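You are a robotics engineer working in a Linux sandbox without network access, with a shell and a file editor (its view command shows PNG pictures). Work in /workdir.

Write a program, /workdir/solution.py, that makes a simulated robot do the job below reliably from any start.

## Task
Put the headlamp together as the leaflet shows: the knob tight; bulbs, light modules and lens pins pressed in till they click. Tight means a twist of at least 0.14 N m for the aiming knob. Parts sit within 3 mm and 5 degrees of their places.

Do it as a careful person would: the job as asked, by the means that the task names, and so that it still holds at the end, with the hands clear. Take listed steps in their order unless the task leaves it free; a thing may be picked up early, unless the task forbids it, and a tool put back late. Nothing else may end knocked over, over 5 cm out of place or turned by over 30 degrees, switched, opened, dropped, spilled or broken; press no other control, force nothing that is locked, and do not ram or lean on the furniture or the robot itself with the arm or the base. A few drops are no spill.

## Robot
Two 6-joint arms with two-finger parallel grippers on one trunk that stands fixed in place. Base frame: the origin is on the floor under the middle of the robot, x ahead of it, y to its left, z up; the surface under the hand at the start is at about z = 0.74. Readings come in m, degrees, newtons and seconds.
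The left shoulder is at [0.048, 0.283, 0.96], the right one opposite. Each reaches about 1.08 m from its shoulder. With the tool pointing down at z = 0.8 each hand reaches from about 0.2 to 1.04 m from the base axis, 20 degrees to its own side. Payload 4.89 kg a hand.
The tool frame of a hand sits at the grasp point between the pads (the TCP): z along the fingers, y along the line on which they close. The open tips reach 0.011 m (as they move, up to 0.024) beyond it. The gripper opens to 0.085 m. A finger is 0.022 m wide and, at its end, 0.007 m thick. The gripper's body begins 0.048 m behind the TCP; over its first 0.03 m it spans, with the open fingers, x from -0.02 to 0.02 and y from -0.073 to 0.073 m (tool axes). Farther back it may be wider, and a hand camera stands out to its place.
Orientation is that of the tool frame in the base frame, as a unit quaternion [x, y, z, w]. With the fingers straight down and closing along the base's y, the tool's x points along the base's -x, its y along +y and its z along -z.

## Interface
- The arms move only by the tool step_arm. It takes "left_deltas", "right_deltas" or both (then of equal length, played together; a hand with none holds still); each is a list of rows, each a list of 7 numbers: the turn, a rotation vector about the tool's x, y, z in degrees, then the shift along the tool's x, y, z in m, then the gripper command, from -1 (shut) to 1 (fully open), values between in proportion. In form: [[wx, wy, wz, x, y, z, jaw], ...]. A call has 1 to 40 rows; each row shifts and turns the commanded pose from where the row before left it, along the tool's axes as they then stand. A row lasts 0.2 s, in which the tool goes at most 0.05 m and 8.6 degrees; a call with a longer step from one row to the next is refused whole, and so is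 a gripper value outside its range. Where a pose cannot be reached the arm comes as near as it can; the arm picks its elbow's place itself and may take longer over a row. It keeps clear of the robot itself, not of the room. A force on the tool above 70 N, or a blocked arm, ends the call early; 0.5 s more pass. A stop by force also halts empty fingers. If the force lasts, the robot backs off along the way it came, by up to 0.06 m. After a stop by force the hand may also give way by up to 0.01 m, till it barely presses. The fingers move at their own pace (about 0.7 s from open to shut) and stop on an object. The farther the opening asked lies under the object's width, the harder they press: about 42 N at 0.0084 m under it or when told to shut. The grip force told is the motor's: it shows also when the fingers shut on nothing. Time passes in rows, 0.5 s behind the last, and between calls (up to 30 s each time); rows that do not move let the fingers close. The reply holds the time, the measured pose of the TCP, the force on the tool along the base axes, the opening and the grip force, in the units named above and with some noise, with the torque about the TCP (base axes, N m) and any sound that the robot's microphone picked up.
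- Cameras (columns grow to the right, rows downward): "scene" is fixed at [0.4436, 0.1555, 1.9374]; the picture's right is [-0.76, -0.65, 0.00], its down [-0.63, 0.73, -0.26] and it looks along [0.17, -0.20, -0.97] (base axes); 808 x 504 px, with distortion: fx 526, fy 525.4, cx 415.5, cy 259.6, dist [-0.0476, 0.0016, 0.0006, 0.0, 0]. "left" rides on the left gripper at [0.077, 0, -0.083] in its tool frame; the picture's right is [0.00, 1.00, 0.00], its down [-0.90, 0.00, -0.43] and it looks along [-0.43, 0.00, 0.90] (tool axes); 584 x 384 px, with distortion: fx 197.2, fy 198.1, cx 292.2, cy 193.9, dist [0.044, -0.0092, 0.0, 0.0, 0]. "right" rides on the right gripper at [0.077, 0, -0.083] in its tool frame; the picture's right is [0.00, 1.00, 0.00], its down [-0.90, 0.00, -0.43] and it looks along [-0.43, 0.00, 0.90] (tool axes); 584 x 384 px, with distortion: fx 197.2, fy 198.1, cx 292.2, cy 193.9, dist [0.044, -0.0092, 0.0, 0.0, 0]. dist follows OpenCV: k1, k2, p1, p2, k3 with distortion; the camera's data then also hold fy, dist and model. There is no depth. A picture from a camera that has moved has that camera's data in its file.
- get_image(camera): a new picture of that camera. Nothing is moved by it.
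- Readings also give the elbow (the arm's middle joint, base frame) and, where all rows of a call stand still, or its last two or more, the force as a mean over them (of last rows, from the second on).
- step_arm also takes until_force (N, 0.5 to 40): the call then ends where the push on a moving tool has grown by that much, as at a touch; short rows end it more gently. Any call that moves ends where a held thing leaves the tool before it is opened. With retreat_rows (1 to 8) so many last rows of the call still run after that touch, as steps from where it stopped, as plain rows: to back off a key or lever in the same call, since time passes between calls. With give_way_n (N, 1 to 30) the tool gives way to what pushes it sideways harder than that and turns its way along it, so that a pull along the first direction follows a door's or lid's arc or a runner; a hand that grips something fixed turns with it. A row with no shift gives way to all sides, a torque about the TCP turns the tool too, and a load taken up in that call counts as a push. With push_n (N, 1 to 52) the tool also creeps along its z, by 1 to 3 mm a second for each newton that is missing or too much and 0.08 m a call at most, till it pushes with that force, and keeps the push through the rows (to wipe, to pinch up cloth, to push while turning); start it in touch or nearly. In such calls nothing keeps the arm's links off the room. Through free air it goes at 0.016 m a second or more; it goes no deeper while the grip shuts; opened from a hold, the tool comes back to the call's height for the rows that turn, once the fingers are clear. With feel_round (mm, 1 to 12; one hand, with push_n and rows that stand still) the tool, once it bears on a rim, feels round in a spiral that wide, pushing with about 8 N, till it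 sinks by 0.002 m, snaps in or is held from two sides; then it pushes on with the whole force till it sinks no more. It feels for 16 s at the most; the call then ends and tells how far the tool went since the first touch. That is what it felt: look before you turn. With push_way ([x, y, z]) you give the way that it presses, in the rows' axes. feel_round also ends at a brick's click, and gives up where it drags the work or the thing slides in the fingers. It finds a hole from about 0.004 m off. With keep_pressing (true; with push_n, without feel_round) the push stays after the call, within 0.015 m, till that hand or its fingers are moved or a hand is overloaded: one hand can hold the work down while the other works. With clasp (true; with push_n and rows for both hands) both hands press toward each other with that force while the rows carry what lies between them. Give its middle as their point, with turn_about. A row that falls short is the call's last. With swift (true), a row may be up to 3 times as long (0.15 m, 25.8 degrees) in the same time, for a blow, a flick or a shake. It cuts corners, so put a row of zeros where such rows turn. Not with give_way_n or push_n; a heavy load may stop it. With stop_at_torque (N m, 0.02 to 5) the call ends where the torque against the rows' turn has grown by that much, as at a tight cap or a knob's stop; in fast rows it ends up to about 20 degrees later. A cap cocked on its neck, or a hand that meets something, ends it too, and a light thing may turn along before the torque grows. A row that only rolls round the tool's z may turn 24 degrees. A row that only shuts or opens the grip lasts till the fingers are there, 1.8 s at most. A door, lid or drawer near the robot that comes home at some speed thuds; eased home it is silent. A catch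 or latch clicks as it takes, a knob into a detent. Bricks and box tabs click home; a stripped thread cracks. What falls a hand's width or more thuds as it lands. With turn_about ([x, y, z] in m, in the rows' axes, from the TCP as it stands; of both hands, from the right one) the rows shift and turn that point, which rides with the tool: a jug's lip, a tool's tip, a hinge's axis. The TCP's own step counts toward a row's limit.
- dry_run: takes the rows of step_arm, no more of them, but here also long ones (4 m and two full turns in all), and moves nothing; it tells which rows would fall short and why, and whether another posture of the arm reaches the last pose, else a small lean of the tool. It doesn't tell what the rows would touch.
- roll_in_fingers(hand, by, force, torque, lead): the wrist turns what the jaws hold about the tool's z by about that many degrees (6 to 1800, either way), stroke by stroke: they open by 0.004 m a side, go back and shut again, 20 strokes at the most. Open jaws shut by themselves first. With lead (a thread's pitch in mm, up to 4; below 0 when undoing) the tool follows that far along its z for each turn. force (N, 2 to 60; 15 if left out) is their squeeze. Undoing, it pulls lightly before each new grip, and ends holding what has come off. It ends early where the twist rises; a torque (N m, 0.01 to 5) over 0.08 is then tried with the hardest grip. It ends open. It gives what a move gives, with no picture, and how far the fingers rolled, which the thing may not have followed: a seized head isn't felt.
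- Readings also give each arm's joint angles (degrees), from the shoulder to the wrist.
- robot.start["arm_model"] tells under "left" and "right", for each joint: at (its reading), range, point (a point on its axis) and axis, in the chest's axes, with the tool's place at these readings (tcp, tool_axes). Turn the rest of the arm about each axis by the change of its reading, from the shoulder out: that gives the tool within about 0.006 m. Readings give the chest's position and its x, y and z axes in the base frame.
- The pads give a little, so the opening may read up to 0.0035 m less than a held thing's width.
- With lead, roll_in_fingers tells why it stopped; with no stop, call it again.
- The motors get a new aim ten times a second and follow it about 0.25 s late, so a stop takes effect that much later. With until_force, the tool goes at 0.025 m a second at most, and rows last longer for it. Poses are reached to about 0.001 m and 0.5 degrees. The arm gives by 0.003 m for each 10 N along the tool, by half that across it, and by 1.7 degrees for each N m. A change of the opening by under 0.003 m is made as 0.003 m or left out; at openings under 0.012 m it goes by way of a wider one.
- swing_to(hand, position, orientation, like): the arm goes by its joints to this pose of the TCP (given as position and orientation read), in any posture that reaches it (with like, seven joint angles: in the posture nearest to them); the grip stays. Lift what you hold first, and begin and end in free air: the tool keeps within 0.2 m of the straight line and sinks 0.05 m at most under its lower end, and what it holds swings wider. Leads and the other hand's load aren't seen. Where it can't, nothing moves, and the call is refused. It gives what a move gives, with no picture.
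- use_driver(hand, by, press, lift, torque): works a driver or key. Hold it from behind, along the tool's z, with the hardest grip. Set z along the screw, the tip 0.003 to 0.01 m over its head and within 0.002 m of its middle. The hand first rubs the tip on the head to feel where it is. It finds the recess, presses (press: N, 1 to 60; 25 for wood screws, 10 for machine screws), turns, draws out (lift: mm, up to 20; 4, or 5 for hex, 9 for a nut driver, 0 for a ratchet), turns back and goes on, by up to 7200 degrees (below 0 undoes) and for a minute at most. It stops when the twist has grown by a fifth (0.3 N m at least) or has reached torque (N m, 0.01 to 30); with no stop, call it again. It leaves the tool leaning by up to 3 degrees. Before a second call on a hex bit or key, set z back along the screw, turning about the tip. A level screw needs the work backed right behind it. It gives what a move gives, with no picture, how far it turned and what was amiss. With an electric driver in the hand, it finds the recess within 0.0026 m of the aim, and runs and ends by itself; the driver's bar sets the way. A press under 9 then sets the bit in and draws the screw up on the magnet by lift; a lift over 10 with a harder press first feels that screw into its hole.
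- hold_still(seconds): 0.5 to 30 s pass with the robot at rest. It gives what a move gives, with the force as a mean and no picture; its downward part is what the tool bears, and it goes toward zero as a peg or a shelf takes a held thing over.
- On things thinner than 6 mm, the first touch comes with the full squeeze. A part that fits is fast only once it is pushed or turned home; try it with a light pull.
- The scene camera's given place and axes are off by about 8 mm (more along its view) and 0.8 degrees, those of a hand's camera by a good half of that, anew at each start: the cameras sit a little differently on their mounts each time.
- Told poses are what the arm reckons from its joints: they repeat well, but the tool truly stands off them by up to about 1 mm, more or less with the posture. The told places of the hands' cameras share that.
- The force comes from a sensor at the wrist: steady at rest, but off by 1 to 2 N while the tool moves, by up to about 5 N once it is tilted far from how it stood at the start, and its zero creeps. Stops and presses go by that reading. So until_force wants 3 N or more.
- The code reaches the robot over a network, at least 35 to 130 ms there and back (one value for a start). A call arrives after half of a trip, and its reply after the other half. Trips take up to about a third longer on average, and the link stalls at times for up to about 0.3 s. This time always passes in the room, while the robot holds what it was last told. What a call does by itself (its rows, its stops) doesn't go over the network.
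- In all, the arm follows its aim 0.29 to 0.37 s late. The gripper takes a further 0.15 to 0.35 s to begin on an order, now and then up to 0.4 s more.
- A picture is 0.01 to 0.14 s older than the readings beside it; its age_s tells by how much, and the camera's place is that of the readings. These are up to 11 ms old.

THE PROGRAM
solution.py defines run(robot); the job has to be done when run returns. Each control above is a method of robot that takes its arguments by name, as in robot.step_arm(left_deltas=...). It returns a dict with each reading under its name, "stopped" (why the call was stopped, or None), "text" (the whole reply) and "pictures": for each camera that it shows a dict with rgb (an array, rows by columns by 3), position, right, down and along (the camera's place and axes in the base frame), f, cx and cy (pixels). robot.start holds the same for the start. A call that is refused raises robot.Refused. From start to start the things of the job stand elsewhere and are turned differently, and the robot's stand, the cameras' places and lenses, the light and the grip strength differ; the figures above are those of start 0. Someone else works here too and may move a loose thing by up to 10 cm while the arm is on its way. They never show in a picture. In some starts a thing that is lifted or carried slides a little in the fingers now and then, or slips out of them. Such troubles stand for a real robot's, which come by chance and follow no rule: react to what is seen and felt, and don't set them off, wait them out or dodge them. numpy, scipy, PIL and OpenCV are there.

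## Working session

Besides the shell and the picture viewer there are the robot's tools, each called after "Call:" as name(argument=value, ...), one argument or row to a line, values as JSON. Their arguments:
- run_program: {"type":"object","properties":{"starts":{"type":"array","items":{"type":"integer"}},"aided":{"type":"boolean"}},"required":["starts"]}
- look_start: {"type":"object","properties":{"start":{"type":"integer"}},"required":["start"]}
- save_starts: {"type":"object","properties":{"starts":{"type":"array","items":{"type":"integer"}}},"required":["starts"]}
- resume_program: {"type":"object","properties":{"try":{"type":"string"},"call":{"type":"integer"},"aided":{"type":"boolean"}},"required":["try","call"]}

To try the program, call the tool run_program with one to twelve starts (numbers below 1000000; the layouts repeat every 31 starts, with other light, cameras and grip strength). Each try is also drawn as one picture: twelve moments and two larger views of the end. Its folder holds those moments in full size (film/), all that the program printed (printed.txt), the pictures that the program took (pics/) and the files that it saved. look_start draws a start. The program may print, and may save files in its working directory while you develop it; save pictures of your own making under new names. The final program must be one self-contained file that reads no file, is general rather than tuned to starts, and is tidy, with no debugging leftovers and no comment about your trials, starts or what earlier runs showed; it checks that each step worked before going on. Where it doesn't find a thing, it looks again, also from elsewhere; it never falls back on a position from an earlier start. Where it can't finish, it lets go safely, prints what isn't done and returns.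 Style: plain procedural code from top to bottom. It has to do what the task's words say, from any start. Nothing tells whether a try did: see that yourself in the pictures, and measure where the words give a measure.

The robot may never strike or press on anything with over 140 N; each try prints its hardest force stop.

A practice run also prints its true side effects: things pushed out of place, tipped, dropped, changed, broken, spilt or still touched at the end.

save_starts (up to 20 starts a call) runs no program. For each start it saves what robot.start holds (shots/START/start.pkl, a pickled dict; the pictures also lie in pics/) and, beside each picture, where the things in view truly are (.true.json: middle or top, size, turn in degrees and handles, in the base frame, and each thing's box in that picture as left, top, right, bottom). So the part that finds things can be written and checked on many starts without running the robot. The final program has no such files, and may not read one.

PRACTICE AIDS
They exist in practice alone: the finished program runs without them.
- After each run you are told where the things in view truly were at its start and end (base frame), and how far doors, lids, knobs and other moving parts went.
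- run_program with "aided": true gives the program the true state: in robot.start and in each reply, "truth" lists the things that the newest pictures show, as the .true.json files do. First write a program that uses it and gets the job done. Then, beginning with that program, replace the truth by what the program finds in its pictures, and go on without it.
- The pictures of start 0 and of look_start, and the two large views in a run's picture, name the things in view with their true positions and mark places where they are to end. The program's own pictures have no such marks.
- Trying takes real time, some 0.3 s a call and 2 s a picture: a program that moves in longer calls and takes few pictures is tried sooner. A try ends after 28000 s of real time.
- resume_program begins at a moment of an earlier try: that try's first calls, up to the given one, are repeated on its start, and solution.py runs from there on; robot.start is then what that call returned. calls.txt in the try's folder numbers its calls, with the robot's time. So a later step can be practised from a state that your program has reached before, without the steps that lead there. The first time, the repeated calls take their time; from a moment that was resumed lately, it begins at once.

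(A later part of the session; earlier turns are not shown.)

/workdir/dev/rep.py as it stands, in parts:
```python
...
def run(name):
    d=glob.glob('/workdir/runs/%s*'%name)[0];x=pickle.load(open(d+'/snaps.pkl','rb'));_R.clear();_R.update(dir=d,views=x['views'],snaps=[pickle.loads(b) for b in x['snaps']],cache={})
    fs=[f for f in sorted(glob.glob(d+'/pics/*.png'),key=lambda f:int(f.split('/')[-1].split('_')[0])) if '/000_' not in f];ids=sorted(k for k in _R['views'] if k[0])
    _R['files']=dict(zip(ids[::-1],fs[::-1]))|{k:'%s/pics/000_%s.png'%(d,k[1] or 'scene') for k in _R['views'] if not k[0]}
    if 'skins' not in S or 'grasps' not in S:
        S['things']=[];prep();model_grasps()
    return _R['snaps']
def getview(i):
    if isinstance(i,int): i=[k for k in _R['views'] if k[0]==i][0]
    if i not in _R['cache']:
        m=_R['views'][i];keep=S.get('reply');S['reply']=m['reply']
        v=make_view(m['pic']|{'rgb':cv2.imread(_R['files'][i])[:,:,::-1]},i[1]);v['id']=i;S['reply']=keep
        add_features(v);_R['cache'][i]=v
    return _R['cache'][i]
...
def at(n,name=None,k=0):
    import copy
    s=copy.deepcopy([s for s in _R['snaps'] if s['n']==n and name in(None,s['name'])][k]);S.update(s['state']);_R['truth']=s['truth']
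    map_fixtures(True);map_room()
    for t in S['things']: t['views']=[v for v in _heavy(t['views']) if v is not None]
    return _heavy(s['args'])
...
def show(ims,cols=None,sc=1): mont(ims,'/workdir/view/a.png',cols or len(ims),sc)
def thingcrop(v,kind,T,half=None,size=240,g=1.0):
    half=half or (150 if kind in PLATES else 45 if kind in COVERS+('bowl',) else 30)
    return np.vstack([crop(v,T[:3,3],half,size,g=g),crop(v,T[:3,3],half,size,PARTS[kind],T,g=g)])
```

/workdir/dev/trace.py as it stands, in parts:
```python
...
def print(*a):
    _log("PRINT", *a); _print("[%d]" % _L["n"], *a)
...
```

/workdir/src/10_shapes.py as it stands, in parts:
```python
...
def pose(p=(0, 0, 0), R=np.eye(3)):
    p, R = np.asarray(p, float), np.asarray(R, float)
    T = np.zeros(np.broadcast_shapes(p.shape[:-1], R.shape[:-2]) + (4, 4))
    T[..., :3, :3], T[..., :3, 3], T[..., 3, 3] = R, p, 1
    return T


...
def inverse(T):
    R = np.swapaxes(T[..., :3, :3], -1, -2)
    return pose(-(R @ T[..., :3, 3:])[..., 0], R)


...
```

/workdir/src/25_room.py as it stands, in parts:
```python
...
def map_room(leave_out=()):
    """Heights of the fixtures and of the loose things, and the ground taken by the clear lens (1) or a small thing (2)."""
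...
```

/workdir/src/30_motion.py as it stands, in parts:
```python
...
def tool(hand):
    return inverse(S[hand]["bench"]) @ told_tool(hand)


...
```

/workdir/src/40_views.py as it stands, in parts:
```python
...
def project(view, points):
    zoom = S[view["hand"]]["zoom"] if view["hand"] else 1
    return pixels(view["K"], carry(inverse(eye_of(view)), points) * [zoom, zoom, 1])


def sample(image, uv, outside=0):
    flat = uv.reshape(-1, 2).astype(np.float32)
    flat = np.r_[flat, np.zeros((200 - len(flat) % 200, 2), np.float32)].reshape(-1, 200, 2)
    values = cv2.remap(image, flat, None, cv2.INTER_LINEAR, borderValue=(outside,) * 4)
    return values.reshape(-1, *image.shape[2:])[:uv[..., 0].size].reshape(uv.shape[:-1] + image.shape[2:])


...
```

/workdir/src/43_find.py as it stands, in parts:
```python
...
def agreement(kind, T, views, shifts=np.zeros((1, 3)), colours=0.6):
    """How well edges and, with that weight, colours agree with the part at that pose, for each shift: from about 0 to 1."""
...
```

Call:
run_program(
  starts=[5,1,7],
  aided=true,
)

```text
start 5: the program ran to its end; ended at 2685 s after 1097 calls; force stops 0; side effects: none; picture: runs/017_start5/film.png
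truly, at the start (base frame, m): reflector bowl middle [0.552, 0.509, 0.758], turned 137.0 degrees; reflector bowl middle [0.821, 0.336, 0.758], turned -69.0 degrees; reflector bowl middle [0.673, 0.529, 0.758], turned -82.0 degrees; projector lens middle [0.715, 0.222, 0.763], turned -99.0 degrees; amber cover middle [0.474, 0.222, 0.748], turned 130.0 degrees; headlamp mask middle [0.53, 0.07, 0.756], turned -90.0 degrees; polished headlamp lens middle [0.705, -0.255, 0.77], turned -90.0 degrees; white bulb middle [0.651, 0.224, 0.75], turned 44.0 degrees; white bulb middle [0.472, 0.433, 0.748], turned -103.0 degrees; amber bulb middle [0.805, 0.047, 0.748], turned -108.0 degrees; running light module middle [0.449, -0.305, 0.747], turned 174.0 degrees; running light module middle [0.615, 0.068, 0.747], turned -144.0 degrees; running light module middle [0.441, -0.228, 0.747], turned 133.0 degrees; running light module middle [0.447, -0.147, 0.747], turned -97.0 degrees; lens pin middle [0.844, -0.224, 0.748], turned -14.0 degrees; lens pin middle [0.582, -0.129, 0.748], turned -95.0 degrees
truly, at the end (base frame, m): reflector bowl middle [0.552, 0.509, 0.758], turned 137.0 degrees; reflector bowl middle [0.821, 0.336, 0.758], turned -69.0 degrees; reflector bowl middle [0.673, 0.529, 0.758], turned -82.0 degrees; projector lens middle [0.715, 0.222, 0.763], turned -99.0 degrees; amber cover middle [0.474, 0.222, 0.748], turned 130.0 degrees; headlamp mask middle [0.53, 0.07, 0.756], turned -90.0 degrees; polished headlamp lens middle [0.705, -0.255, 0.77], turned -90.0 degrees; white bulb middle [0.722, 0.07, 0.776], turned -97.0 degrees; white bulb middle [0.722, 0.144, 0.776], turned 150.0 degrees; amber bulb middle [0.646, 0.36, 0.766], turned 111.0 degrees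; running light module middle [0.449, -0.305, 0.747], turned 174.0 degrees; running light module middle [0.615, 0.068, 0.747], turned -144.0 degrees; running light module middle [0.441, -0.228, 0.747], turned 133.0 degrees; running light module middle [0.447, -0.147, 0.747], turned -97.0 degrees; lens pin middle [0.844, -0.224, 0.748], turned -14.0 degrees; lens pin middle [0.582, -0.129, 0.748], turned -95.0 degrees
[219] white bulb: the white bulb stopped 4.2 mm over its place
[310] amber bulb: the amber bulb stopped 11.3 mm over its place
[322] amber bulb: the amber bulb stopped 11.4 mm over its place
[412] amber bulb: no amber bulb is to be found
[488] amber bulb: no amber bulb is to be found
[564] amber bulb: no amber bulb is to be found
[640] amber bulb: no amber bulb is to be found
[716] amber bulb: no amber bulb is to be found
[792] amber bulb: no amber bulb is to be found
[868] amber bulb: no amber bulb is to be found
[944] amber bulb: no amber bulb is to be found
[1020] amber bulb: no amber bulb is to be found
[1096] amber bulb: no amber bulb is to be found
[1097] not done: amber bulb, light module, light module, light module, light module, bowl, bowl, bowl, projector lens, amber cover, mask, clear lens, lens pin, lens pin, lens pin, lens pin
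calls 1097 real 2329

start 1: the program ran to its end; ended at 2843 s after 1152 calls; force stops 0; side effects: none; picture: runs/017_start1/film.png
truly, at the start (base frame, m): reflector bowl middle [0.604, 0.334, 0.758], turned -90.0 degrees; reflector bowl middle [0.743, 0.22, 0.758], turned 106.0 degrees; reflector bowl middle [0.731, 0.32, 0.758], turned 121.0 degrees; projector lens middle [0.53, 0.212, 0.771], turned 1.0 degrees; amber cover middle [0.614, 0.095, 0.766], turned 80.0 degrees; headlamp mask middle [0.478, -0.13, 0.756], turned -89.0 degrees; polished headlamp lens middle [0.676, -0.536, 0.759], turned 175.0 degrees; white bulb middle [0.511, 0.287, 0.748], turned 67.0 degrees; white bulb middle [0.773, -0.153, 0.748], turned 31.0 degrees; amber bulb middle [0.465, 0.04, 0.748], turned 109.0 degrees; running light module middle [0.617, -0.342, 0.747], turned -110.0 degrees; running light module middle [0.588, -0.394, 0.747], turned -92.0 degrees; running light module middle [0.749, -0.36, 0.747], turned 172.0 degrees; running light module middle [0.512, -0.684, 0.747], turned 124.0 degrees; lens pin middle [0.56, -0.11, 0.746], turned -115.0 degrees; lens pin middle [0.561, -0.43, 0.746], turned 166.0 degrees
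truly, at the end (base frame, m): reflector bowl middle [0.604, 0.334, 0.758], turned -90.0 degrees; reflector bowl middle [0.743, 0.22, 0.758], turned 106.0 degrees; reflector bowl middle [0.731, 0.32, 0.758], turned 121.0 degrees; projector lens middle [0.53, 0.212, 0.771], turned 1.0 degrees; amber cover middle [0.519, 0.115, 0.766], turned 84.0 degrees; headlamp mask middle [0.478, -0.13, 0.756], turned -89.0 degrees; polished headlamp lens middle [0.676, -0.536, 0.759], turned 175.0 degrees; white bulb middle [0.672, -0.13, 0.776], turned 164.0 degrees; white bulb middle [0.672, -0.056, 0.776], turned -77.0 degrees; amber bulb middle [0.595, 0.085, 0.766], turned -119.0 degrees; running light module middle [0.617, -0.342, 0.747], turned -110.0 degrees; running light module middle [0.588, -0.394, 0.747], turned -92.0 degrees; running light module middle [0.749, -0.36, 0.747], turned 172.0 degrees; running light module middle [0.512, -0.684, 0.747], turned 124.0 degrees; lens pin middle [0.56, -0.11, 0.746], turned -115.0 degrees; lens pin middle [0.561, -0.43, 0.746], turned 166.0 degrees
[391] amber bulb: no amber bulb is to be found
[467] amber bulb: no amber bulb is to be found
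[543] amber bulb: no amber bulb is to be found
[619] amber bulb: no amber bulb is to be found
[695] amber bulb: no amber bulb is to be found
[771] amber bulb: no amber bulb is to be found
[847] amber bulb: no amber bulb is to be found
[923] amber bulb: no amber bulb is to be found
[999] amber bulb: no amber bulb is to be found
[1075] amber bulb: no amber bulb is to be found
[1151] amber bulb: no amber bulb is to be found
[1152] not done: amber bulb, light module, light module, light module, light module, bowl, bowl, bowl, projector lens, amber cover, mask, clear lens, lens pin, lens pin, lens pin, lens pin
calls 1152 real 2407

start 7: the program ran to its end; ended at 501 s after 173 calls; force stops 0; side effects: beam bulb1 is still touched; picture: runs/017_start7/film.png
truly, at the start (base frame, m): reflector bowl middle [0.878, 0.407, 0.758], turned 153.0 degrees; reflector bowl middle [0.874, 0.293, 0.758], turned 161.0 degrees; reflector bowl middle [0.789, 0.468, 0.758], turned -178.0 degrees; projector lens middle [0.636, 0.468, 0.753], turned -108.0 degrees; amber cover middle [0.597, -0.054, 0.748], turned 77.0 degrees; headlamp mask middle [0.58, 0.02, 0.756], turned -90.0 degrees; polished headlamp lens middle [0.801, -0.289, 0.765], turned 8.0 degrees; white bulb middle [0.502, 0.329, 0.749], turned -80.0 degrees; white bulb middle [0.516, 0.246, 0.748], turned 150.0 degrees; amber bulb middle [0.749, 0.174, 0.75], turned 40.0 degrees; running light module middle [0.847, -0.12, 0.75], turned -100.0 degrees; running light module middle [0.628, -0.454, 0.747], turned 15.0 degrees; running light module middle [0.649, -0.21, 0.747], turned 174.0 degrees; running light module middle [0.501, -0.16, 0.747], turned 6.0 degrees; lens pin middle [0.564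, -0.135, 0.748], turned -119.0 degrees; lens pin middle [0.496, 0.073, 0.748], turned -49.0 degrees
truly, at the end (base frame, m): reflector bowl middle [0.878, 0.407, 0.758], turned 153.0 degrees; reflector bowl middle [0.874, 0.293, 0.758], turned 161.0 degrees; projector lens middle [0.636, 0.468, 0.753], turned -108.0 degrees; amber cover middle [0.597, -0.054, 0.748], turned 77.0 degrees; headlamp mask middle [0.58, 0.02, 0.756], turned -90.0 degrees; polished headlamp lens middle [0.801, -0.289, 0.765], turned 8.0 degrees; white bulb middle [0.695, 0.309, 0.792], turned 89.0 degrees; white bulb middle [0.772, 0.094, 0.776], turned -103.0 degrees; amber bulb middle [0.749, 0.174, 0.75], turned 40.0 degrees; running light module middle [0.847, -0.12, 0.75], turned -100.0 degrees; running light module middle [0.628, -0.454, 0.747], turned 15.0 degrees; running light module middle [0.649, -0.21, 0.747], turned 174.0 degrees; running light module middle [0.501, -0.16, 0.747], turned 6.0 degrees; lens pin middle [0.564, -0.135, 0.748], turned -119.0 degrees; lens pin middle [0.496, 0.073, 0.748], turned -49.0 degrees; lens pin middle [0.632, -0.123, 0.748], turned 176.0 degrees
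[169] white bulb: the white bulb stopped 7.7 mm over its place
[173] white bulb: the white bulb cannot be put anywhere as it is held
[173] white bulb: the white bulb cannot be put anywhere as it is held
[173] white bulb: the white bulb cannot be put anywhere as it is held
[173] white bulb: the white bulb cannot be put anywhere as it is held
[173] white bulb: the white bulb cannot be put anywhere as it is held
[173] white bulb: the white bulb cannot be put anywhere as it is held
[173] white bulb: the white bulb cannot be put anywhere as it is held
[173] white bulb: the white bulb cannot be put anywhere as it is held
[173] white bulb: the white bulb cannot be put anywhere as it is held
[173] white bulb: the white bulb cannot be put anywhere as it is held
[173] white bulb: the white bulb cannot be put anywhere as it is held
[173] white bulb: the white bulb cannot be put anywhere as it is held
[173] white bulb: the white bulb cannot be put anywhere as it is held
[173] could not clear the left hand: the white bulb cannot be put anywhere as it is held
[173] not done: white bulb, amber bulb, light module, light module, light module, light module, bowl, bowl, bowl, projector lens, amber cover, mask, clear lens, lens pin, lens pin, lens pin, lens pin
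calls 173 real 514
```

```bash
cd /workdir; cat > dev/tr.sh <<'EOF'
# usage: tr.sh run from to [v]   (v: with robot calls)
f=$(ls -d /workdir/runs/$1*/ | head -1)trace.txt
awk -v a=$2 -v b=$3 '$1+0>=a && $1+0<=b && $1 ~ /^[0-9]+$/' $f | grep -v "> best_place\|> put\|> inspect\|\* picture\|> check_grasp\|> review\|> next_move\|> pick\|> descend\|> search\|< search\|PRINT" | (if [ -z "$4" ]; then grep -v " \. [lr] "; else cat; fi) | sed -E 's/^ *([0-9]+) +[0-9.]+ +[0-9]+ +/\1 /; s/stopped in row [0-9]+ \((left|right) hand\): //; s/the force on the tool changed by as much as was asked.*row/TOUCH/; s/the commanded pose[^.;]*//; s/(left|right)_deltas/n/; s/  +/ /g; s/white bulb/wb/g; s/light module/mod/g' | cut -c1-${W:-190}
EOF
bash dev/tr.sh 017_start5 100 345
```

```text
101 < pick wb#1 [-233.1 363.9 8.7] t96 y-42 s0.47 <err [ 0.1 0.8 -11.3] tilt 96>
101 < best_place [-170. 225. 26.8] t96 y-45 final False tool [-183.8 238.8 46.4] t174 y135
105 < check_grasp g[-20.7 0. -23.4] lean -86.9 <err [ 0.9 -1.3 -2.2] tilt 96>
105 < best_place [-170. 225. 26.8] t96 y-45 final False tool [-184.9 239.9 49.8] t171 y135
107 < descend True -1.5
109 < put False wb#1 [-170. 225. 26.8] t96 y-45 s0.47 <err [ 2.1 -1.1 0.8] tilt 96>
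113 < review wb#1 [-172.7 226.8 26.7] t96 y-45 s0.49 <err [-0.6 0.7 0.7] tilt 96>
113 < next_move wb cost 5.5 left g[-19.1 0. 20. ] lean -45.0 w13.4 tool [-157.2 211.4 43.6] t129 y135; targets [0. 3. 3. 3.]
119 < descend False -0.1
124 < pick wb#1 [-172. 226.3 26.4] t96 y-45 s0.49 <err [ 0.1 0.2 -11.6] tilt 96>
124 < best_place [-60. 215. 26.] t0 y0 final False tool [-74.6 227.3 46. ] t135 y-40
128 < check_grasp g[-19.2 -0. 19.8] lean -44.6 <err [ 0.7 -1. 0.3] tilt 1>
128 < best_place [-60. 215. 26.] t0 y0 final False tool [-74.7 227.3 45.8] t135 y-40
133 < descend True 11.2
136 < put False wb#1 [-60. 215. 26.] t0 y0 s0.49 <err [ 1.1 -1.1 0. ] tilt 0>
140 < review wb#1 [-60.4 215.6 27.1] t2 y0 s0.52 <err [ 0.7 -0.5 1.2] tilt 0>
140 < next_move wb cost 0.5 left g[ 0. 0. 27.] lean -0.0 w13.4 tool [-61.3 215.9 54.1] t178 y160; targets [0]
146 < descend False -0.9
151 < pick wb#1 [-60.4 215.6 27.2] t2 y0 s0.52 <err [ 0.8 -0.5 -10.8] tilt 1>
151 < best_place [17. 74. 36.] t0 y0 final True tool [17. 74. 63.] t180 y160
155 < check_grasp g[-1.1 -0. 26.7] lean -1.0 <err [ 0.5 -0.4 1.8] tilt 2>
155 < best_place [17. 74. 36.] t0 y0 final True tool [15.9 74.4 62.7] t179 y160
158 < descend True 13.4
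163 < put True wb#1 [17.7 73.7 37.2] t1 y-20 s0.52 <err [ 0.8 -0.5 1.2] tilt 0>
167 < inspect True wb#1 [17. 74. 36.] t0 y0 s0.52 <err [ 0.1 -0.1 0. ] tilt 0>
167 < do_step True
167 > do_step wb [17. 0. 36.]
171 < review wb#2 [-53.3 154.2 10.3] t101 y67 s0.49 <err [0.8 0.1 0.3] tilt 104>
171 < next_move wb cost 9.4 left g[20.3 -0. -2.1] lean 75.0 w18 tool [-52.6 155.8 30.6] t154 y-113; targets [0. 3. 3. 3. 8.8 8. 8. 8. 8. 8. 8. 8.6 9.7 8.2 8. 8. 8. 8. 8. 8.5]
178 < descend False -0.2
180 < pick wb#2 [-53.3 154.2 10.2] t101 y67 s0.49 <err [ 0.8 0.1 -11.8] tilt 103>
180 < best_place [-170. 225. 26.8] t96 y45 final False tool [-170. 225. 47.2] t159 y-135
184 < check_grasp g[21. 0.2 1.1] lean 43.4 <err [5. 5.6 1.2] tilt 99>
184 < best_place [-170. 355. 26.8] t96 y90 final False tool [-169.8 358.3 47.6] t127 y-91
188 < check_grasp g[21. 0.2 1.1] lean 42.9 <err [-0.4 7.2 -3.9] tilt 130>
188 < best_place [-170. 355. 26.8] t96 y90 final False tool [-169.8 358.3 47.5] t127 y-91
193 < descend True 3.0
195 < put False wb#2 [-170. 355. 26.8] t96 y90 s0.49 <err [ 2.2 12.9 -0.2] tilt 96>
199 < review wb#2 [-171.7 342.7 26.7] t96 y88 s0.49 <err [ 0.5 0.6 -0.3] tilt 96>
199 < next_move wb cost 5.5 left g[-19.1 0. 20. ] lean -45.0 w13.4 tool [-171.1 364.6 43.6] t129 y-92; targets [0. 3. 3. 3.]
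203 < descend False -0.7
208 < pick wb#2 [-171.7 342.6 26.6] t96 y89 s0.49 <err [ -0.5 0.5 -11.4] tilt 96>
208 < best_place [-60. 365. 26.] t0 y0 final False tool [-60. 345.9 46. ] t135 y90
212 < check_grasp g[-11. 0. 20.6] lean -32.0 <err [-0.5 -5. 2.9] tilt 3>
212 < best_place [-60. 365. 26.] t0 y0 final False tool [-60. 354. 46.6] t148 y90
217 < descend True 15.2
219 ! put the wb stopped 4.2 mm over its place
219 < best_place [-60. 290. 26.] t0 y0 final False tool [-60. 279. 46.6] t148 y90
223 < check_grasp g[-14.4 0.1 23.6] lean -28.1 <err [-0.1 -1.1 2.2] tilt 1>
223 < best_place [-60. 290. 26.] t0 y0 final False tool [-60.1 275.6 49.6] t152 y90
226 < descend True 2.3
228 < put False wb#2 [-60. 290. 26.] t0 y0 s0.49 <err [ 0.1 -0.1 0. ] tilt 0>
232 < review wb#2 [-59.9 290.3 28. ] t2 y0 s0.39 <err [0.3 0.1 2. ] tilt 0>
232 < next_move wb cost 0.5 left g[ 0. 0. 27.] lean -0.0 w13.4 tool [-60.2 289.3 55. ] t178 y-111; targets [0]
237 < descend False 0.2
240 < pick wb#2 [-59.9 290.3 28. ] t2 y0 s0.39 <err [ 0.3 0.2 -10. ] tilt 0>
240 < best_place [17. 0. 36.] t0 y0 final True tool [17. 0. 63.] t180 y-110
244 < check_grasp g[ 3.9 0.1 30. ] lean 0.3 <err [-2.3 -4.8 -0.9] tilt 2>
244 < best_place [17. 0. 36.] t0 y0 final True tool [18.2 3.7 66. ] t180 y-110
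246 < descend True 11.9
252 < put True wb#2 [15.7 -4.8 31.1] t1 y70 s0.39 <err [-1.2 -4.9 -4.9] tilt 0>
257 < inspect True wb#2 [17. 0. 36.] t0 y0 s0.39 <err [ 0.1 -0.1 0. ] tilt 0>
257 < do_step True
257 > do_step amber bulb [ 17. -74. 36.]
263 < review amber bulb#3 [100.1 -23.2 8.7] t96 y-47 s0.45 <err [ 0.2 -0.3 0.7] tilt 96>
263 < next_move amber bulb cost 10.8 left g[-21.9 -0. -7.5] lean -90.0 w18 tool [ 99.4 -16.8 31. ] t168 y-168; targets [0. 3.1 3.1 3.1 8.9 8. 8. 8. 8. 8. 8. 8.6 9.7 8.2 8. 8. 8. 8. 8. 8.5]
270 < descend False 0.2
274 < pick amber bulb#3 [100.5 -22.9 8.6] t96 y-45 s0.45 <err [ 0.6 -0.1 -12.4] tilt 96>
274 < best_place [-170. 225. 26.8] t96 y-45 final False tool [-173.7 228.7 49.3] t174 y135
278 < check_grasp g[-28.1 -0.1 -8.9] lean -83.5 <err [ 1.6 -3.4 -5.6] tilt 96>
278 < best_place [-170. 225. 26.8] t96 y-45 final False tool [-174.2 229.1 55.7] t168 y134
283 < descend True -4.5
285 < put False amber bulb#3 [-170. 225. 26.8] t96 y-45 s0.45 <err [ 1.1 -4.1 -0.2] tilt 96>
289 < review amber bulb#3 [-171.2 230.1 26.7] t96 y-47 s0.44 <err [-0.1 1. -0.2] tilt 96>
289 < next_move amber bulb cost 5.5 left g[-19.1 0. 20. ] lean -45.0 w13.4 tool [-156.3 214.1 43.6] t129 y133; targets [0. 3.1 3.1 3.1]
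292 < descend False -0.2
294 < pick amber bulb#3 [-170.7 229.7 26.4] t96 y-47 s0.44 <err [ 0.4 0.6 -12.6] tilt 96>
294 < best_place [-60. 215. 26.] t0 y0 final False tool [-72.3 229.6 46. ] t135 y-50
298 < check_grasp g[-31.8 0. 10.8] lean -71.4 <err [ 3.9 -5.6 -3.9] tilt 0>
298 < best_place [-170.7 229.7 26.4] t96 y-47 final False tool [-161.2 219.5 56.9] t155 y133
302 < check_grasp g[-31.1 0. 17. ] lean -58.0 <err [-1. 0.5 -8.9] tilt 70>
302 < best_place [-60. 365. 26.] t0 y0 final False tool [-65.4 395.6 43. ] t122 y-80
306 < check_grasp g[-31.1 0. 16.8] lean -57.6 <err [ 0.9 -10. -0.8] tilt 13>
306 < best_place [-60. 365. 26.] t0 y0 final False tool [-65.4 395.6 42.8] t122 y-80
308 < descend True 11.4
310 ! put the amber bulb stopped 11.3 mm over its place
310 < best_place [-60. 290. 26.] t0 y0 final False tool [-65.4 320.6 42.8] t122 y-80
314 < check_grasp g[-18.2 0. 25.3] lean -29.3 <err [ 0.4 -7.4 1.9] tilt 13>
314 < best_place [-60. 215. 26.] t0 y0 final False tool [-63.1 233. 51.3] t151 y-80
318 < check_grasp g[-18.1 0. 25.5] lean -30.1 <err [ 0.5 -6. -0.8] tilt 15>
318 < best_place [-60. 215. 26.] t0 y0 final False tool [-63.1 232.9 51.5] t150 y-80
320 < descend True 11.7
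322 ! put the amber bulb stopped 11.4 mm over its place
322 < best_place [-60. 290. 26.] t0 y0 final False tool [-63.1 307.9 51.5] t150 y-80
326 < check_grasp g[-18.8 -0.1 24.2] lean -33.3 <err [ 0.1 -4.7 -0.5] tilt 8>
326 < best_place [-60. 290. 26.] t0 y0 final False tool [-63.3 308.5 50.2] t147 y-80
329 < descend True 11.9
332 < put False amber bulb#3 [-60. 290. 26.] t0 y0 s0.44 <err [-0.9 -0.1 0. ] tilt 0>
336 < review amber bulb#3 None s0.44 
340 < review amber bulb#3 None s0.44 
```

```bash
cd /workdir; cat > /tmp/a.py <<'EOF'
exec(open('/workdir/dev/rep.py').read())
sn=run('017_start5');ims=[]
for n in (104,127,154,183,211,243,277,297):
    th=at(n,'check_grasp')[0];v=getview(n+1);h=th['hand'];T=tool(h)@inverse(th['grasp'])
    print(n,th['kind'],agreement(th['kind'],T,[v]),agreement(th['kind'],T,[v],colours=0))
    ims.append(thingcrop(v,th['kind'],T,30,230))
a=np.hstack(ims);ims=[]
for n in (136,332):
    th=at(n+4,'review')[1]
    for i in (n+2,n+4):
        v=getview(i);map_room([th]);print(n,agreement(th['kind'],th['pose'],[v]),agreement(th['kind'],th['pose'],[v],colours=0),sample(v['tint'],project(v,th['pose'][:3,3]+np.array([[0,0,17.],[0,0,10],[30,0,-8]]))))
        ims.append(thingcrop(v,th['kind'],th['pose'],30,230))
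show([a,np.hstack(ims)],1)
EOF
python3 /tmp/a.py
```

```text
104 white bulb [0.41] [0.43]
127 white bulb [0.] [0.4]
154 white bulb [0.08] [0.22]
183 white bulb [0.33] [0.41]
211 white bulb [0.] [0.42]
243 white bulb [0.23] [0.43]
277 amber bulb [0.24] [0.34]
297 amber bulb [0.] [0.28]
136 [0.53] [0.73] [[-0.1  -0.02  0.24]
 [-0.1  -0.02  0.24]
 [ 0.56  0.01 -0.45]]
136 [0.45] [0.6] [[-0.1  -0.01  0.08]
 [-0.09 -0.02  0.12]
 [ 0.58  0.03 -0.28]]
332 [0.27] [0.76] [[ 1.84  0.04 -0.74]
 [ 1.79  0.04 -0.73]
 [ 0.55  0.03 -0.34]]
332 [0.27] [0.52] [[ 1.08 -0.06 -0.3 ]
 [ 0.98 -0.07 -0.38]
 [ 0.54  0.03 -0.27]]
```

View /workdir/view/a.png

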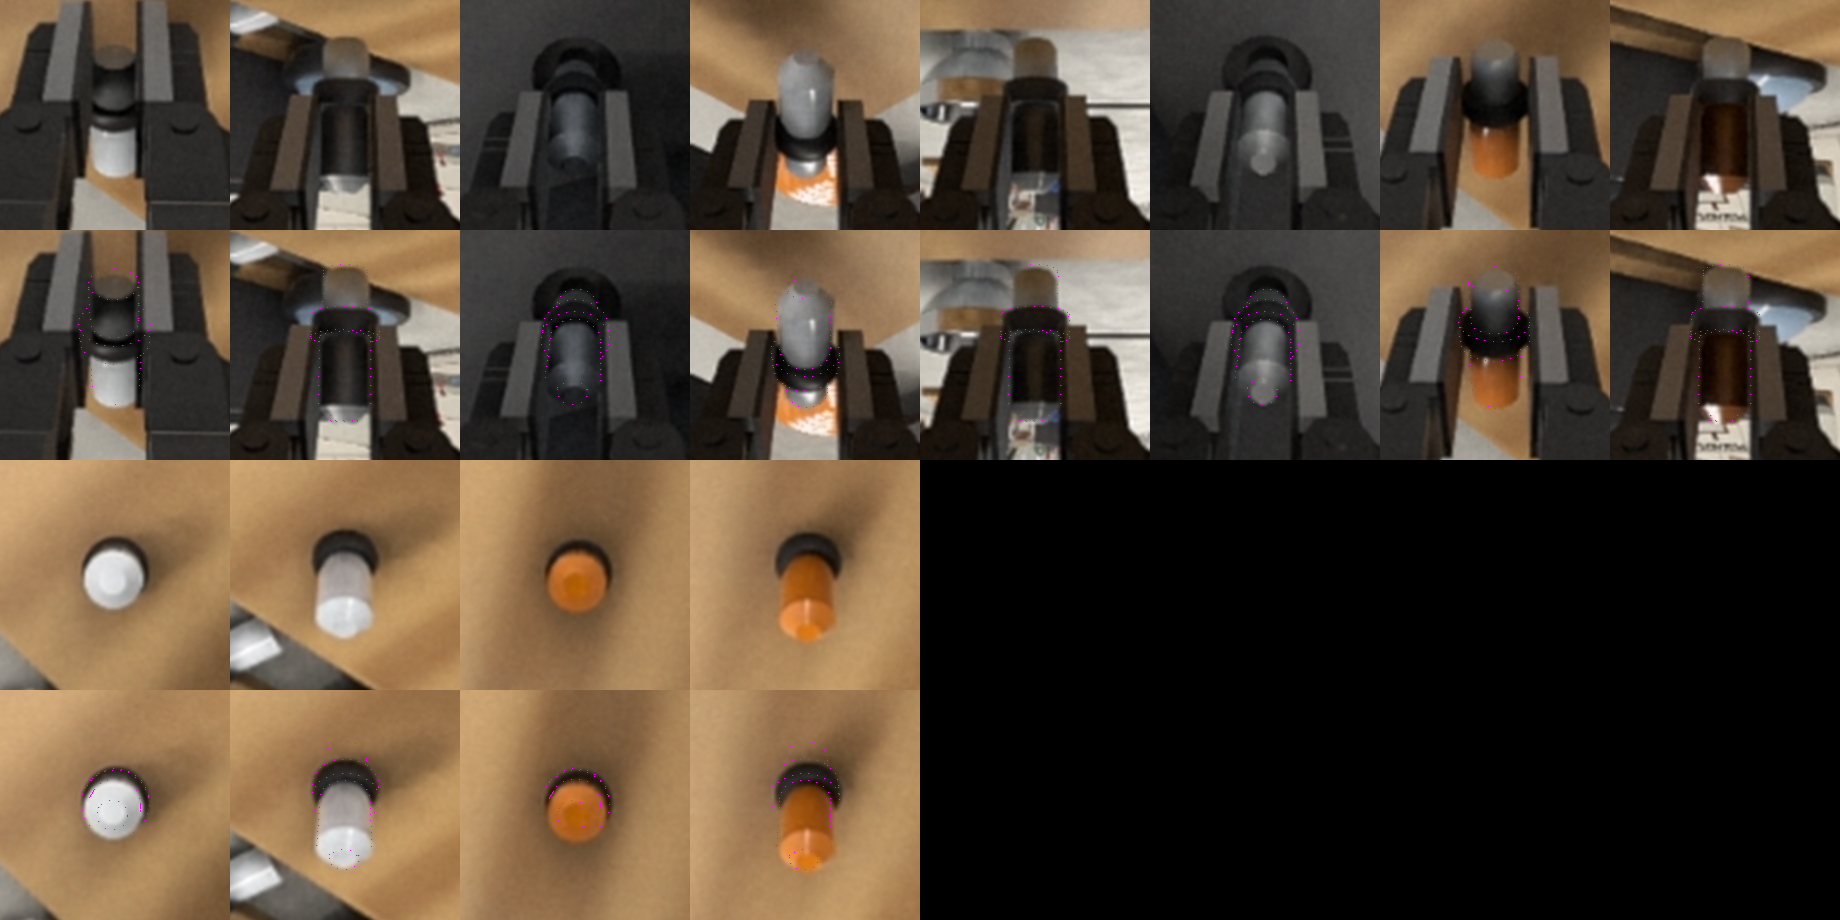

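```bash
cd /workdir; grep -A19 "< search" runs/017_start1/trace.txt | head -20 | cut -c9-100 | grep -v "s0.[4-9].*err \[[ -]*[01]\.[0-9]* *[ -]*[01]\.[0-9]* *[ -]*[01]\." ; grep "< calib" runs/017_start[17]/trace.txt | cut -c45-; bash dev/tr.sh 017_start1 30 320 | grep -v "check_grasp\|best_place" | cut -c1-150; bash dev/tr.sh 017_start7 100 173 v | tail -32 | head -14
```

```text
7.4  142 < search 
knob#0 [-191.6 -338.7   26. ] t0 y1 s0.77 
white bulb#2 [-143.9  416.7    8.7] t96 y5 s0.33 <err [ 0.1 -0.1  0.7] tilt 96>
lens pin#16 [-241.2 -259.3    8. ] t90 y-99 s0.58 <err [-147.    40.9    2. ] tilt 76>
lens pin#17 [-137.6 -153.2    8. ] t90 y19 s0.54 <err [-43.3 147.    2. ] tilt 76>
 calibrate 0.40 [-0.1  0.3  0.3 -2.1 -0.6 -5.4  0.  -4.9  0.2 -0.   0. ]
 calibrate 0.42 [-0.1  0.1  0.  -5.4 -0.6 -6.   0.  -4.   0.6 -0.   0.1]
 calibrate 0.40 [-0.1  0.3  0.3 -2.1 -0.6 -5.4  0.  -4.9  0.2 -0.   0. ]
 calibrate 0.39 [-0.7  0.2  0.5  1.1  2.9  2.2  0.   4.9 -5.1 -0.   0. ]
 calibrate 0.37 [-0.  -0.1  0.2 -1.4  2.1 -1.8  0.   5.  -5.  -0.   0. ]
 calibrate 0.39 [-0.7  0.2  0.5  1.1  2.9  2.2  0.   4.9 -5.1 -0.   0. ]
33 > calibrate right
33 < calibrate 0.40 [-0.1 0.3 0.3 -2.1 -0.6 -5.4 0. -4.9 0.2 -0. 0. ]
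33 > calibrate left
33 < calibrate 0.42 [-0.1 0.1 0. -5.4 -0.6 -6. 0. -4. 0.6 -0. 0.1]
33 > calibrate right
33 < calibrate 0.40 [-0.1 0.3 0.3 -2.1 -0.6 -5.4 0. -4.9 0.2 -0. 0. ]
33 > do_step knob [ 0. -147. 60.]
37 < review knob#0 [-191.5 -338.9 26. ] t0 y1 s0.78 
37 < next_move knob cost 0.1 right g[ 0. 0. 18.] lean -0.0 w26 tool [-191.5 -338.9 44. ] t180 y67; targets [0]
41 < descend False 0.0
43 < pick knob#0 [-191.5 -339. 26. ] t0 y1 s0.78 
51 < descend True 3.4
75 < put True knob#0 [ -0.4 -146.5 66.3] t1 y-100 s0.78 
79 < inspect True knob#0 [ 0. -147. 60.] t0 y0 s0.78 
79 < do_step True
79 > do_step wb [17. 74. 36.]
85 < review wb#1 [118.7 -23.1 8.7] t96 y93 s0.54 <err [0.8 0.2 0.7] tilt 96>
85 < next_move wb cost 10.0 right g[ 20.4 -0. -10. ] lean 90.0 w18 tool [119. -30.9 30.1] t174 y93; targets [ 0. 3.3 3.3 10. 8.5 8.4 8.4 8.4 8.4 8.4 8
89 < descend False 0.2
92 < pick wb#1 [118.5 -23.1 8.5] t96 y93 s0.54 <err [ -0.4 0.2 -12.5] tilt 96>
98 < descend True -0.5
100 < put False wb#1 [-170. 225. 26.8] t96 y90 s0.54 <err [0. 0.1 0.7] tilt 96>
104 < review wb#1 [-169.5 225.2 26.7] t96 y90 s0.53 <err [0.5 0.4 0.7] tilt 96>
104 < next_move wb cost 6.0 left g[-19.1 0. 20. ] lean -45.0 w13.4 tool [-169.5 247.1 43.6] t129 y-90; targets [0. 3.3 3.3]
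111 < descend False 0.5
115 < pick wb#1 [-169.6 225.6 26.6] t96 y90 s0.53 <err [ 0.5 0.7 -11.4] tilt 96>
123 < descend True 10.9
126 < put False wb#1 [-60. 365. 26.] t0 y0 s0.53 <err [-1. -0.8 -0. ] tilt 0>
130 < review wb#1 [-59.2 366. 26.9] t1 y0 s0.44 <err [-0.2 0.2 0.8] tilt 0>
130 < next_move wb cost 0.7 left g[ 0. 0. 27.] lean -0.0 w13.4 tool [-59.7 365.5 53.8] t179 y-133; targets [0]
136 < descend False 0.0
140 < pick wb#1 [-59.3 366.2 26.9] t1 y-0 s0.44 <err [ 0.7 0.4 -10.1] tilt 0>
146 < descend True 9.4
151 < put True wb#1 [14.9 71.1 32.8] t1 y50 s0.44 <err [-2. -2.7 -3.2] tilt 0>
156 < inspect True wb#1 [17. 74. 36.] t0 y0 s0.44 <err [ 0.1 0.2 -0. ] tilt 0>
156 < do_step True
156 > do_step wb [17. 0. 36.]
160 < review wb#2 [-144.6 416.7 8.7] t96 y6 s0.48 <err [-0.6 -0.1 0.7] tilt 96>
160 < next_move wb cost 12.4 left g[18.7 5. -0. ] lean 90.0 w39.7 tool [-143.1 421.9 27.3] t174 y96; targets [ 0. 3.3 3.3 10.2 8.3 8.3 8.3 8.3 8.3 8.3
165 < descend False 0.8
170 < pick wb#2 [-144.1 416.7 8.7] t96 y5 s0.48 <err [ -0.2 -0.2 -11.4] tilt 96>
179 < descend True 0.1
181 < put False wb#2 [-170. 225. 26.8] t96 y-0 s0.48 <err [ 0. -1.9 0.7] tilt 96>
185 < review wb#2 [-170.3 226.4 26.7] t96 y1 s0.44 <err [-0.3 -0.4 0.7] tilt 96>
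185 < next_move wb cost 5.8 left g[-19.1 0. 20. ] lean -45.0 w13.4 tool [-148.5 226.7 43.6] t129 y-179; targets [0. 3.3 3.3]
191 < descend False -1.4
196 < pick wb#2 [-170.2 226.5 26.6] t96 y1 s0.44 <err [ -0.1 -0.3 -11.4] tilt 96>
202 < descend True 1.6
204 < put False wb#2 [-60. 290. 26.] t0 y0 s0.44 <err [ 1. -0.8 -0. ] tilt 0>
208 < review wb#2 [-60.8 290.8 27.6] t2 y0 s0.37 <err [ 0.2 -0. 1.6] tilt 0>
208 < next_move wb cost 0.8 left g[ 0. 0. 27.] lean -0.0 w13.4 tool [-61.8 290.7 54.6] t178 y-175; targets [0]
213 < descend False -0.7
218 < pick wb#2 [-60.8 290.8 27.7] t2 y0 s0.37 <err [ 0.3 0. -10.3] tilt 0>
225 < descend True 11.3
230 < put True wb#2 [17.3 -0.1 37.5] t1 y0 s0.37 <err [0.4 0.1 1.5] tilt 0>
236 < inspect True wb#2 [17. 0. 36.] t0 y0 s0.37 <err [ 0.1 0.2 -0. ] tilt 0>
236 < do_step True
236 > do_step amber bulb [ 17. -74. 36.]
240 < review amber bulb#3 [-190.4 170.1 8.7] t96 y170 s0.47 <err [-0.3 0.2 0.7] tilt 96>
240 < next_move amber bulb cost 14.2 left g[-11.2 18. -0. ] lean -90.0 w39.7 tool [-194. 160.6 27.3] t174 y-100; targets [ 0. 3.4 3.5 10.1 8.5 8.5 8.5
247 < descend False 0.7
252 < pick amber bulb#3 [-190.2 170.1 8.7] t96 y170 s0.47 <err [ 0.8 0.3 -12.3] tilt 96>
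261 < descend True -0.4
263 < put False amber bulb#3 [-170. 225. 26.8] t96 y90 s0.47 <err [1. 0.1 0.7] tilt 96>
267 < review amber bulb#3 [-170.8 224.7 26.7] t96 y90 s0.41 <err [ 0.2 -0.2 0.7] tilt 96>
267 < next_move amber bulb cost 10.5 left g[-17.5 -0. -21.5] lean -90.0 w12 tool [-170.7 205.1 46.4] t174 y-90; targets [ 0. 3.4 3.5 3.5 10.5 8.5 8.3 
273 < descend False 0.9
278 < pick amber bulb#3 [-170.9 224.7 26.5] t96 y90 s0.41 <err [ 1.2 -0.1 -12.5] tilt 96>
284 < descend True -0.0
286 < put False amber bulb#3 [-170. 455. 8.8] t96 y45 s0.41 <err [-0. 0.1 0.7] tilt 96>
290 < review amber bulb#3 [-170.7 454.3 8.7] t96 y47 s0.45 <err [-0.8 -0.5 0.7] tilt 96>
290 < next_move amber bulb cost 7.1 left g[-21.9 0. 19.3] lean -45.0 w13.4 tool [-153.3 467.4 28.2] t128 y-142; targets [0. 3.4 3.5 3.5]
297 < descend False -0.1
301 < pick amber bulb#3 [-170.4 454.6 8.6] t96 y47 s0.45 <err [ -0.5 -0.3 -11.4] tilt 96>
309 < descend True 1.8
311 < put False amber bulb#3 [-60. 215. 26.] t0 y0 s0.45 <err [ 0. 0.2 -0. ] tilt 0>
315 < review amber bulb#3 None s0.45 
319 < review amber bulb#3 None s0.45 
172 . l 3 -> [-59.5 302.1 76.5] lean 28.2 w13.6 F [-0.3 1.3 -0.5] 
173 < check_grasp g[ 0.9 -0.1 19. ] lean -19.0 <err [ 0.4 10.9 5.6] tilt 19>
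173 ! best_place the wb cannot be put anywhere as it is held
173 ! put the wb cannot be put anywhere as it is held
173 ! best_place the wb cannot be put anywhere as it is held
173 ! put the wb cannot be put anywhere as it is held
173 ! best_place the wb cannot be put anywhere as it is held
173 ! put the wb cannot be put anywhere as it is held
173 ! best_place the wb cannot be put anywhere as it is held
173 ! put the wb cannot be put anywhere as it is held
173 ! best_place the wb cannot be put anywhere as it is held
173 ! put the wb cannot be put anywhere as it is held
173 ! best_place the wb cannot be put anywhere as it is held
173 ! put the wb cannot be put anywhere as it is held
```

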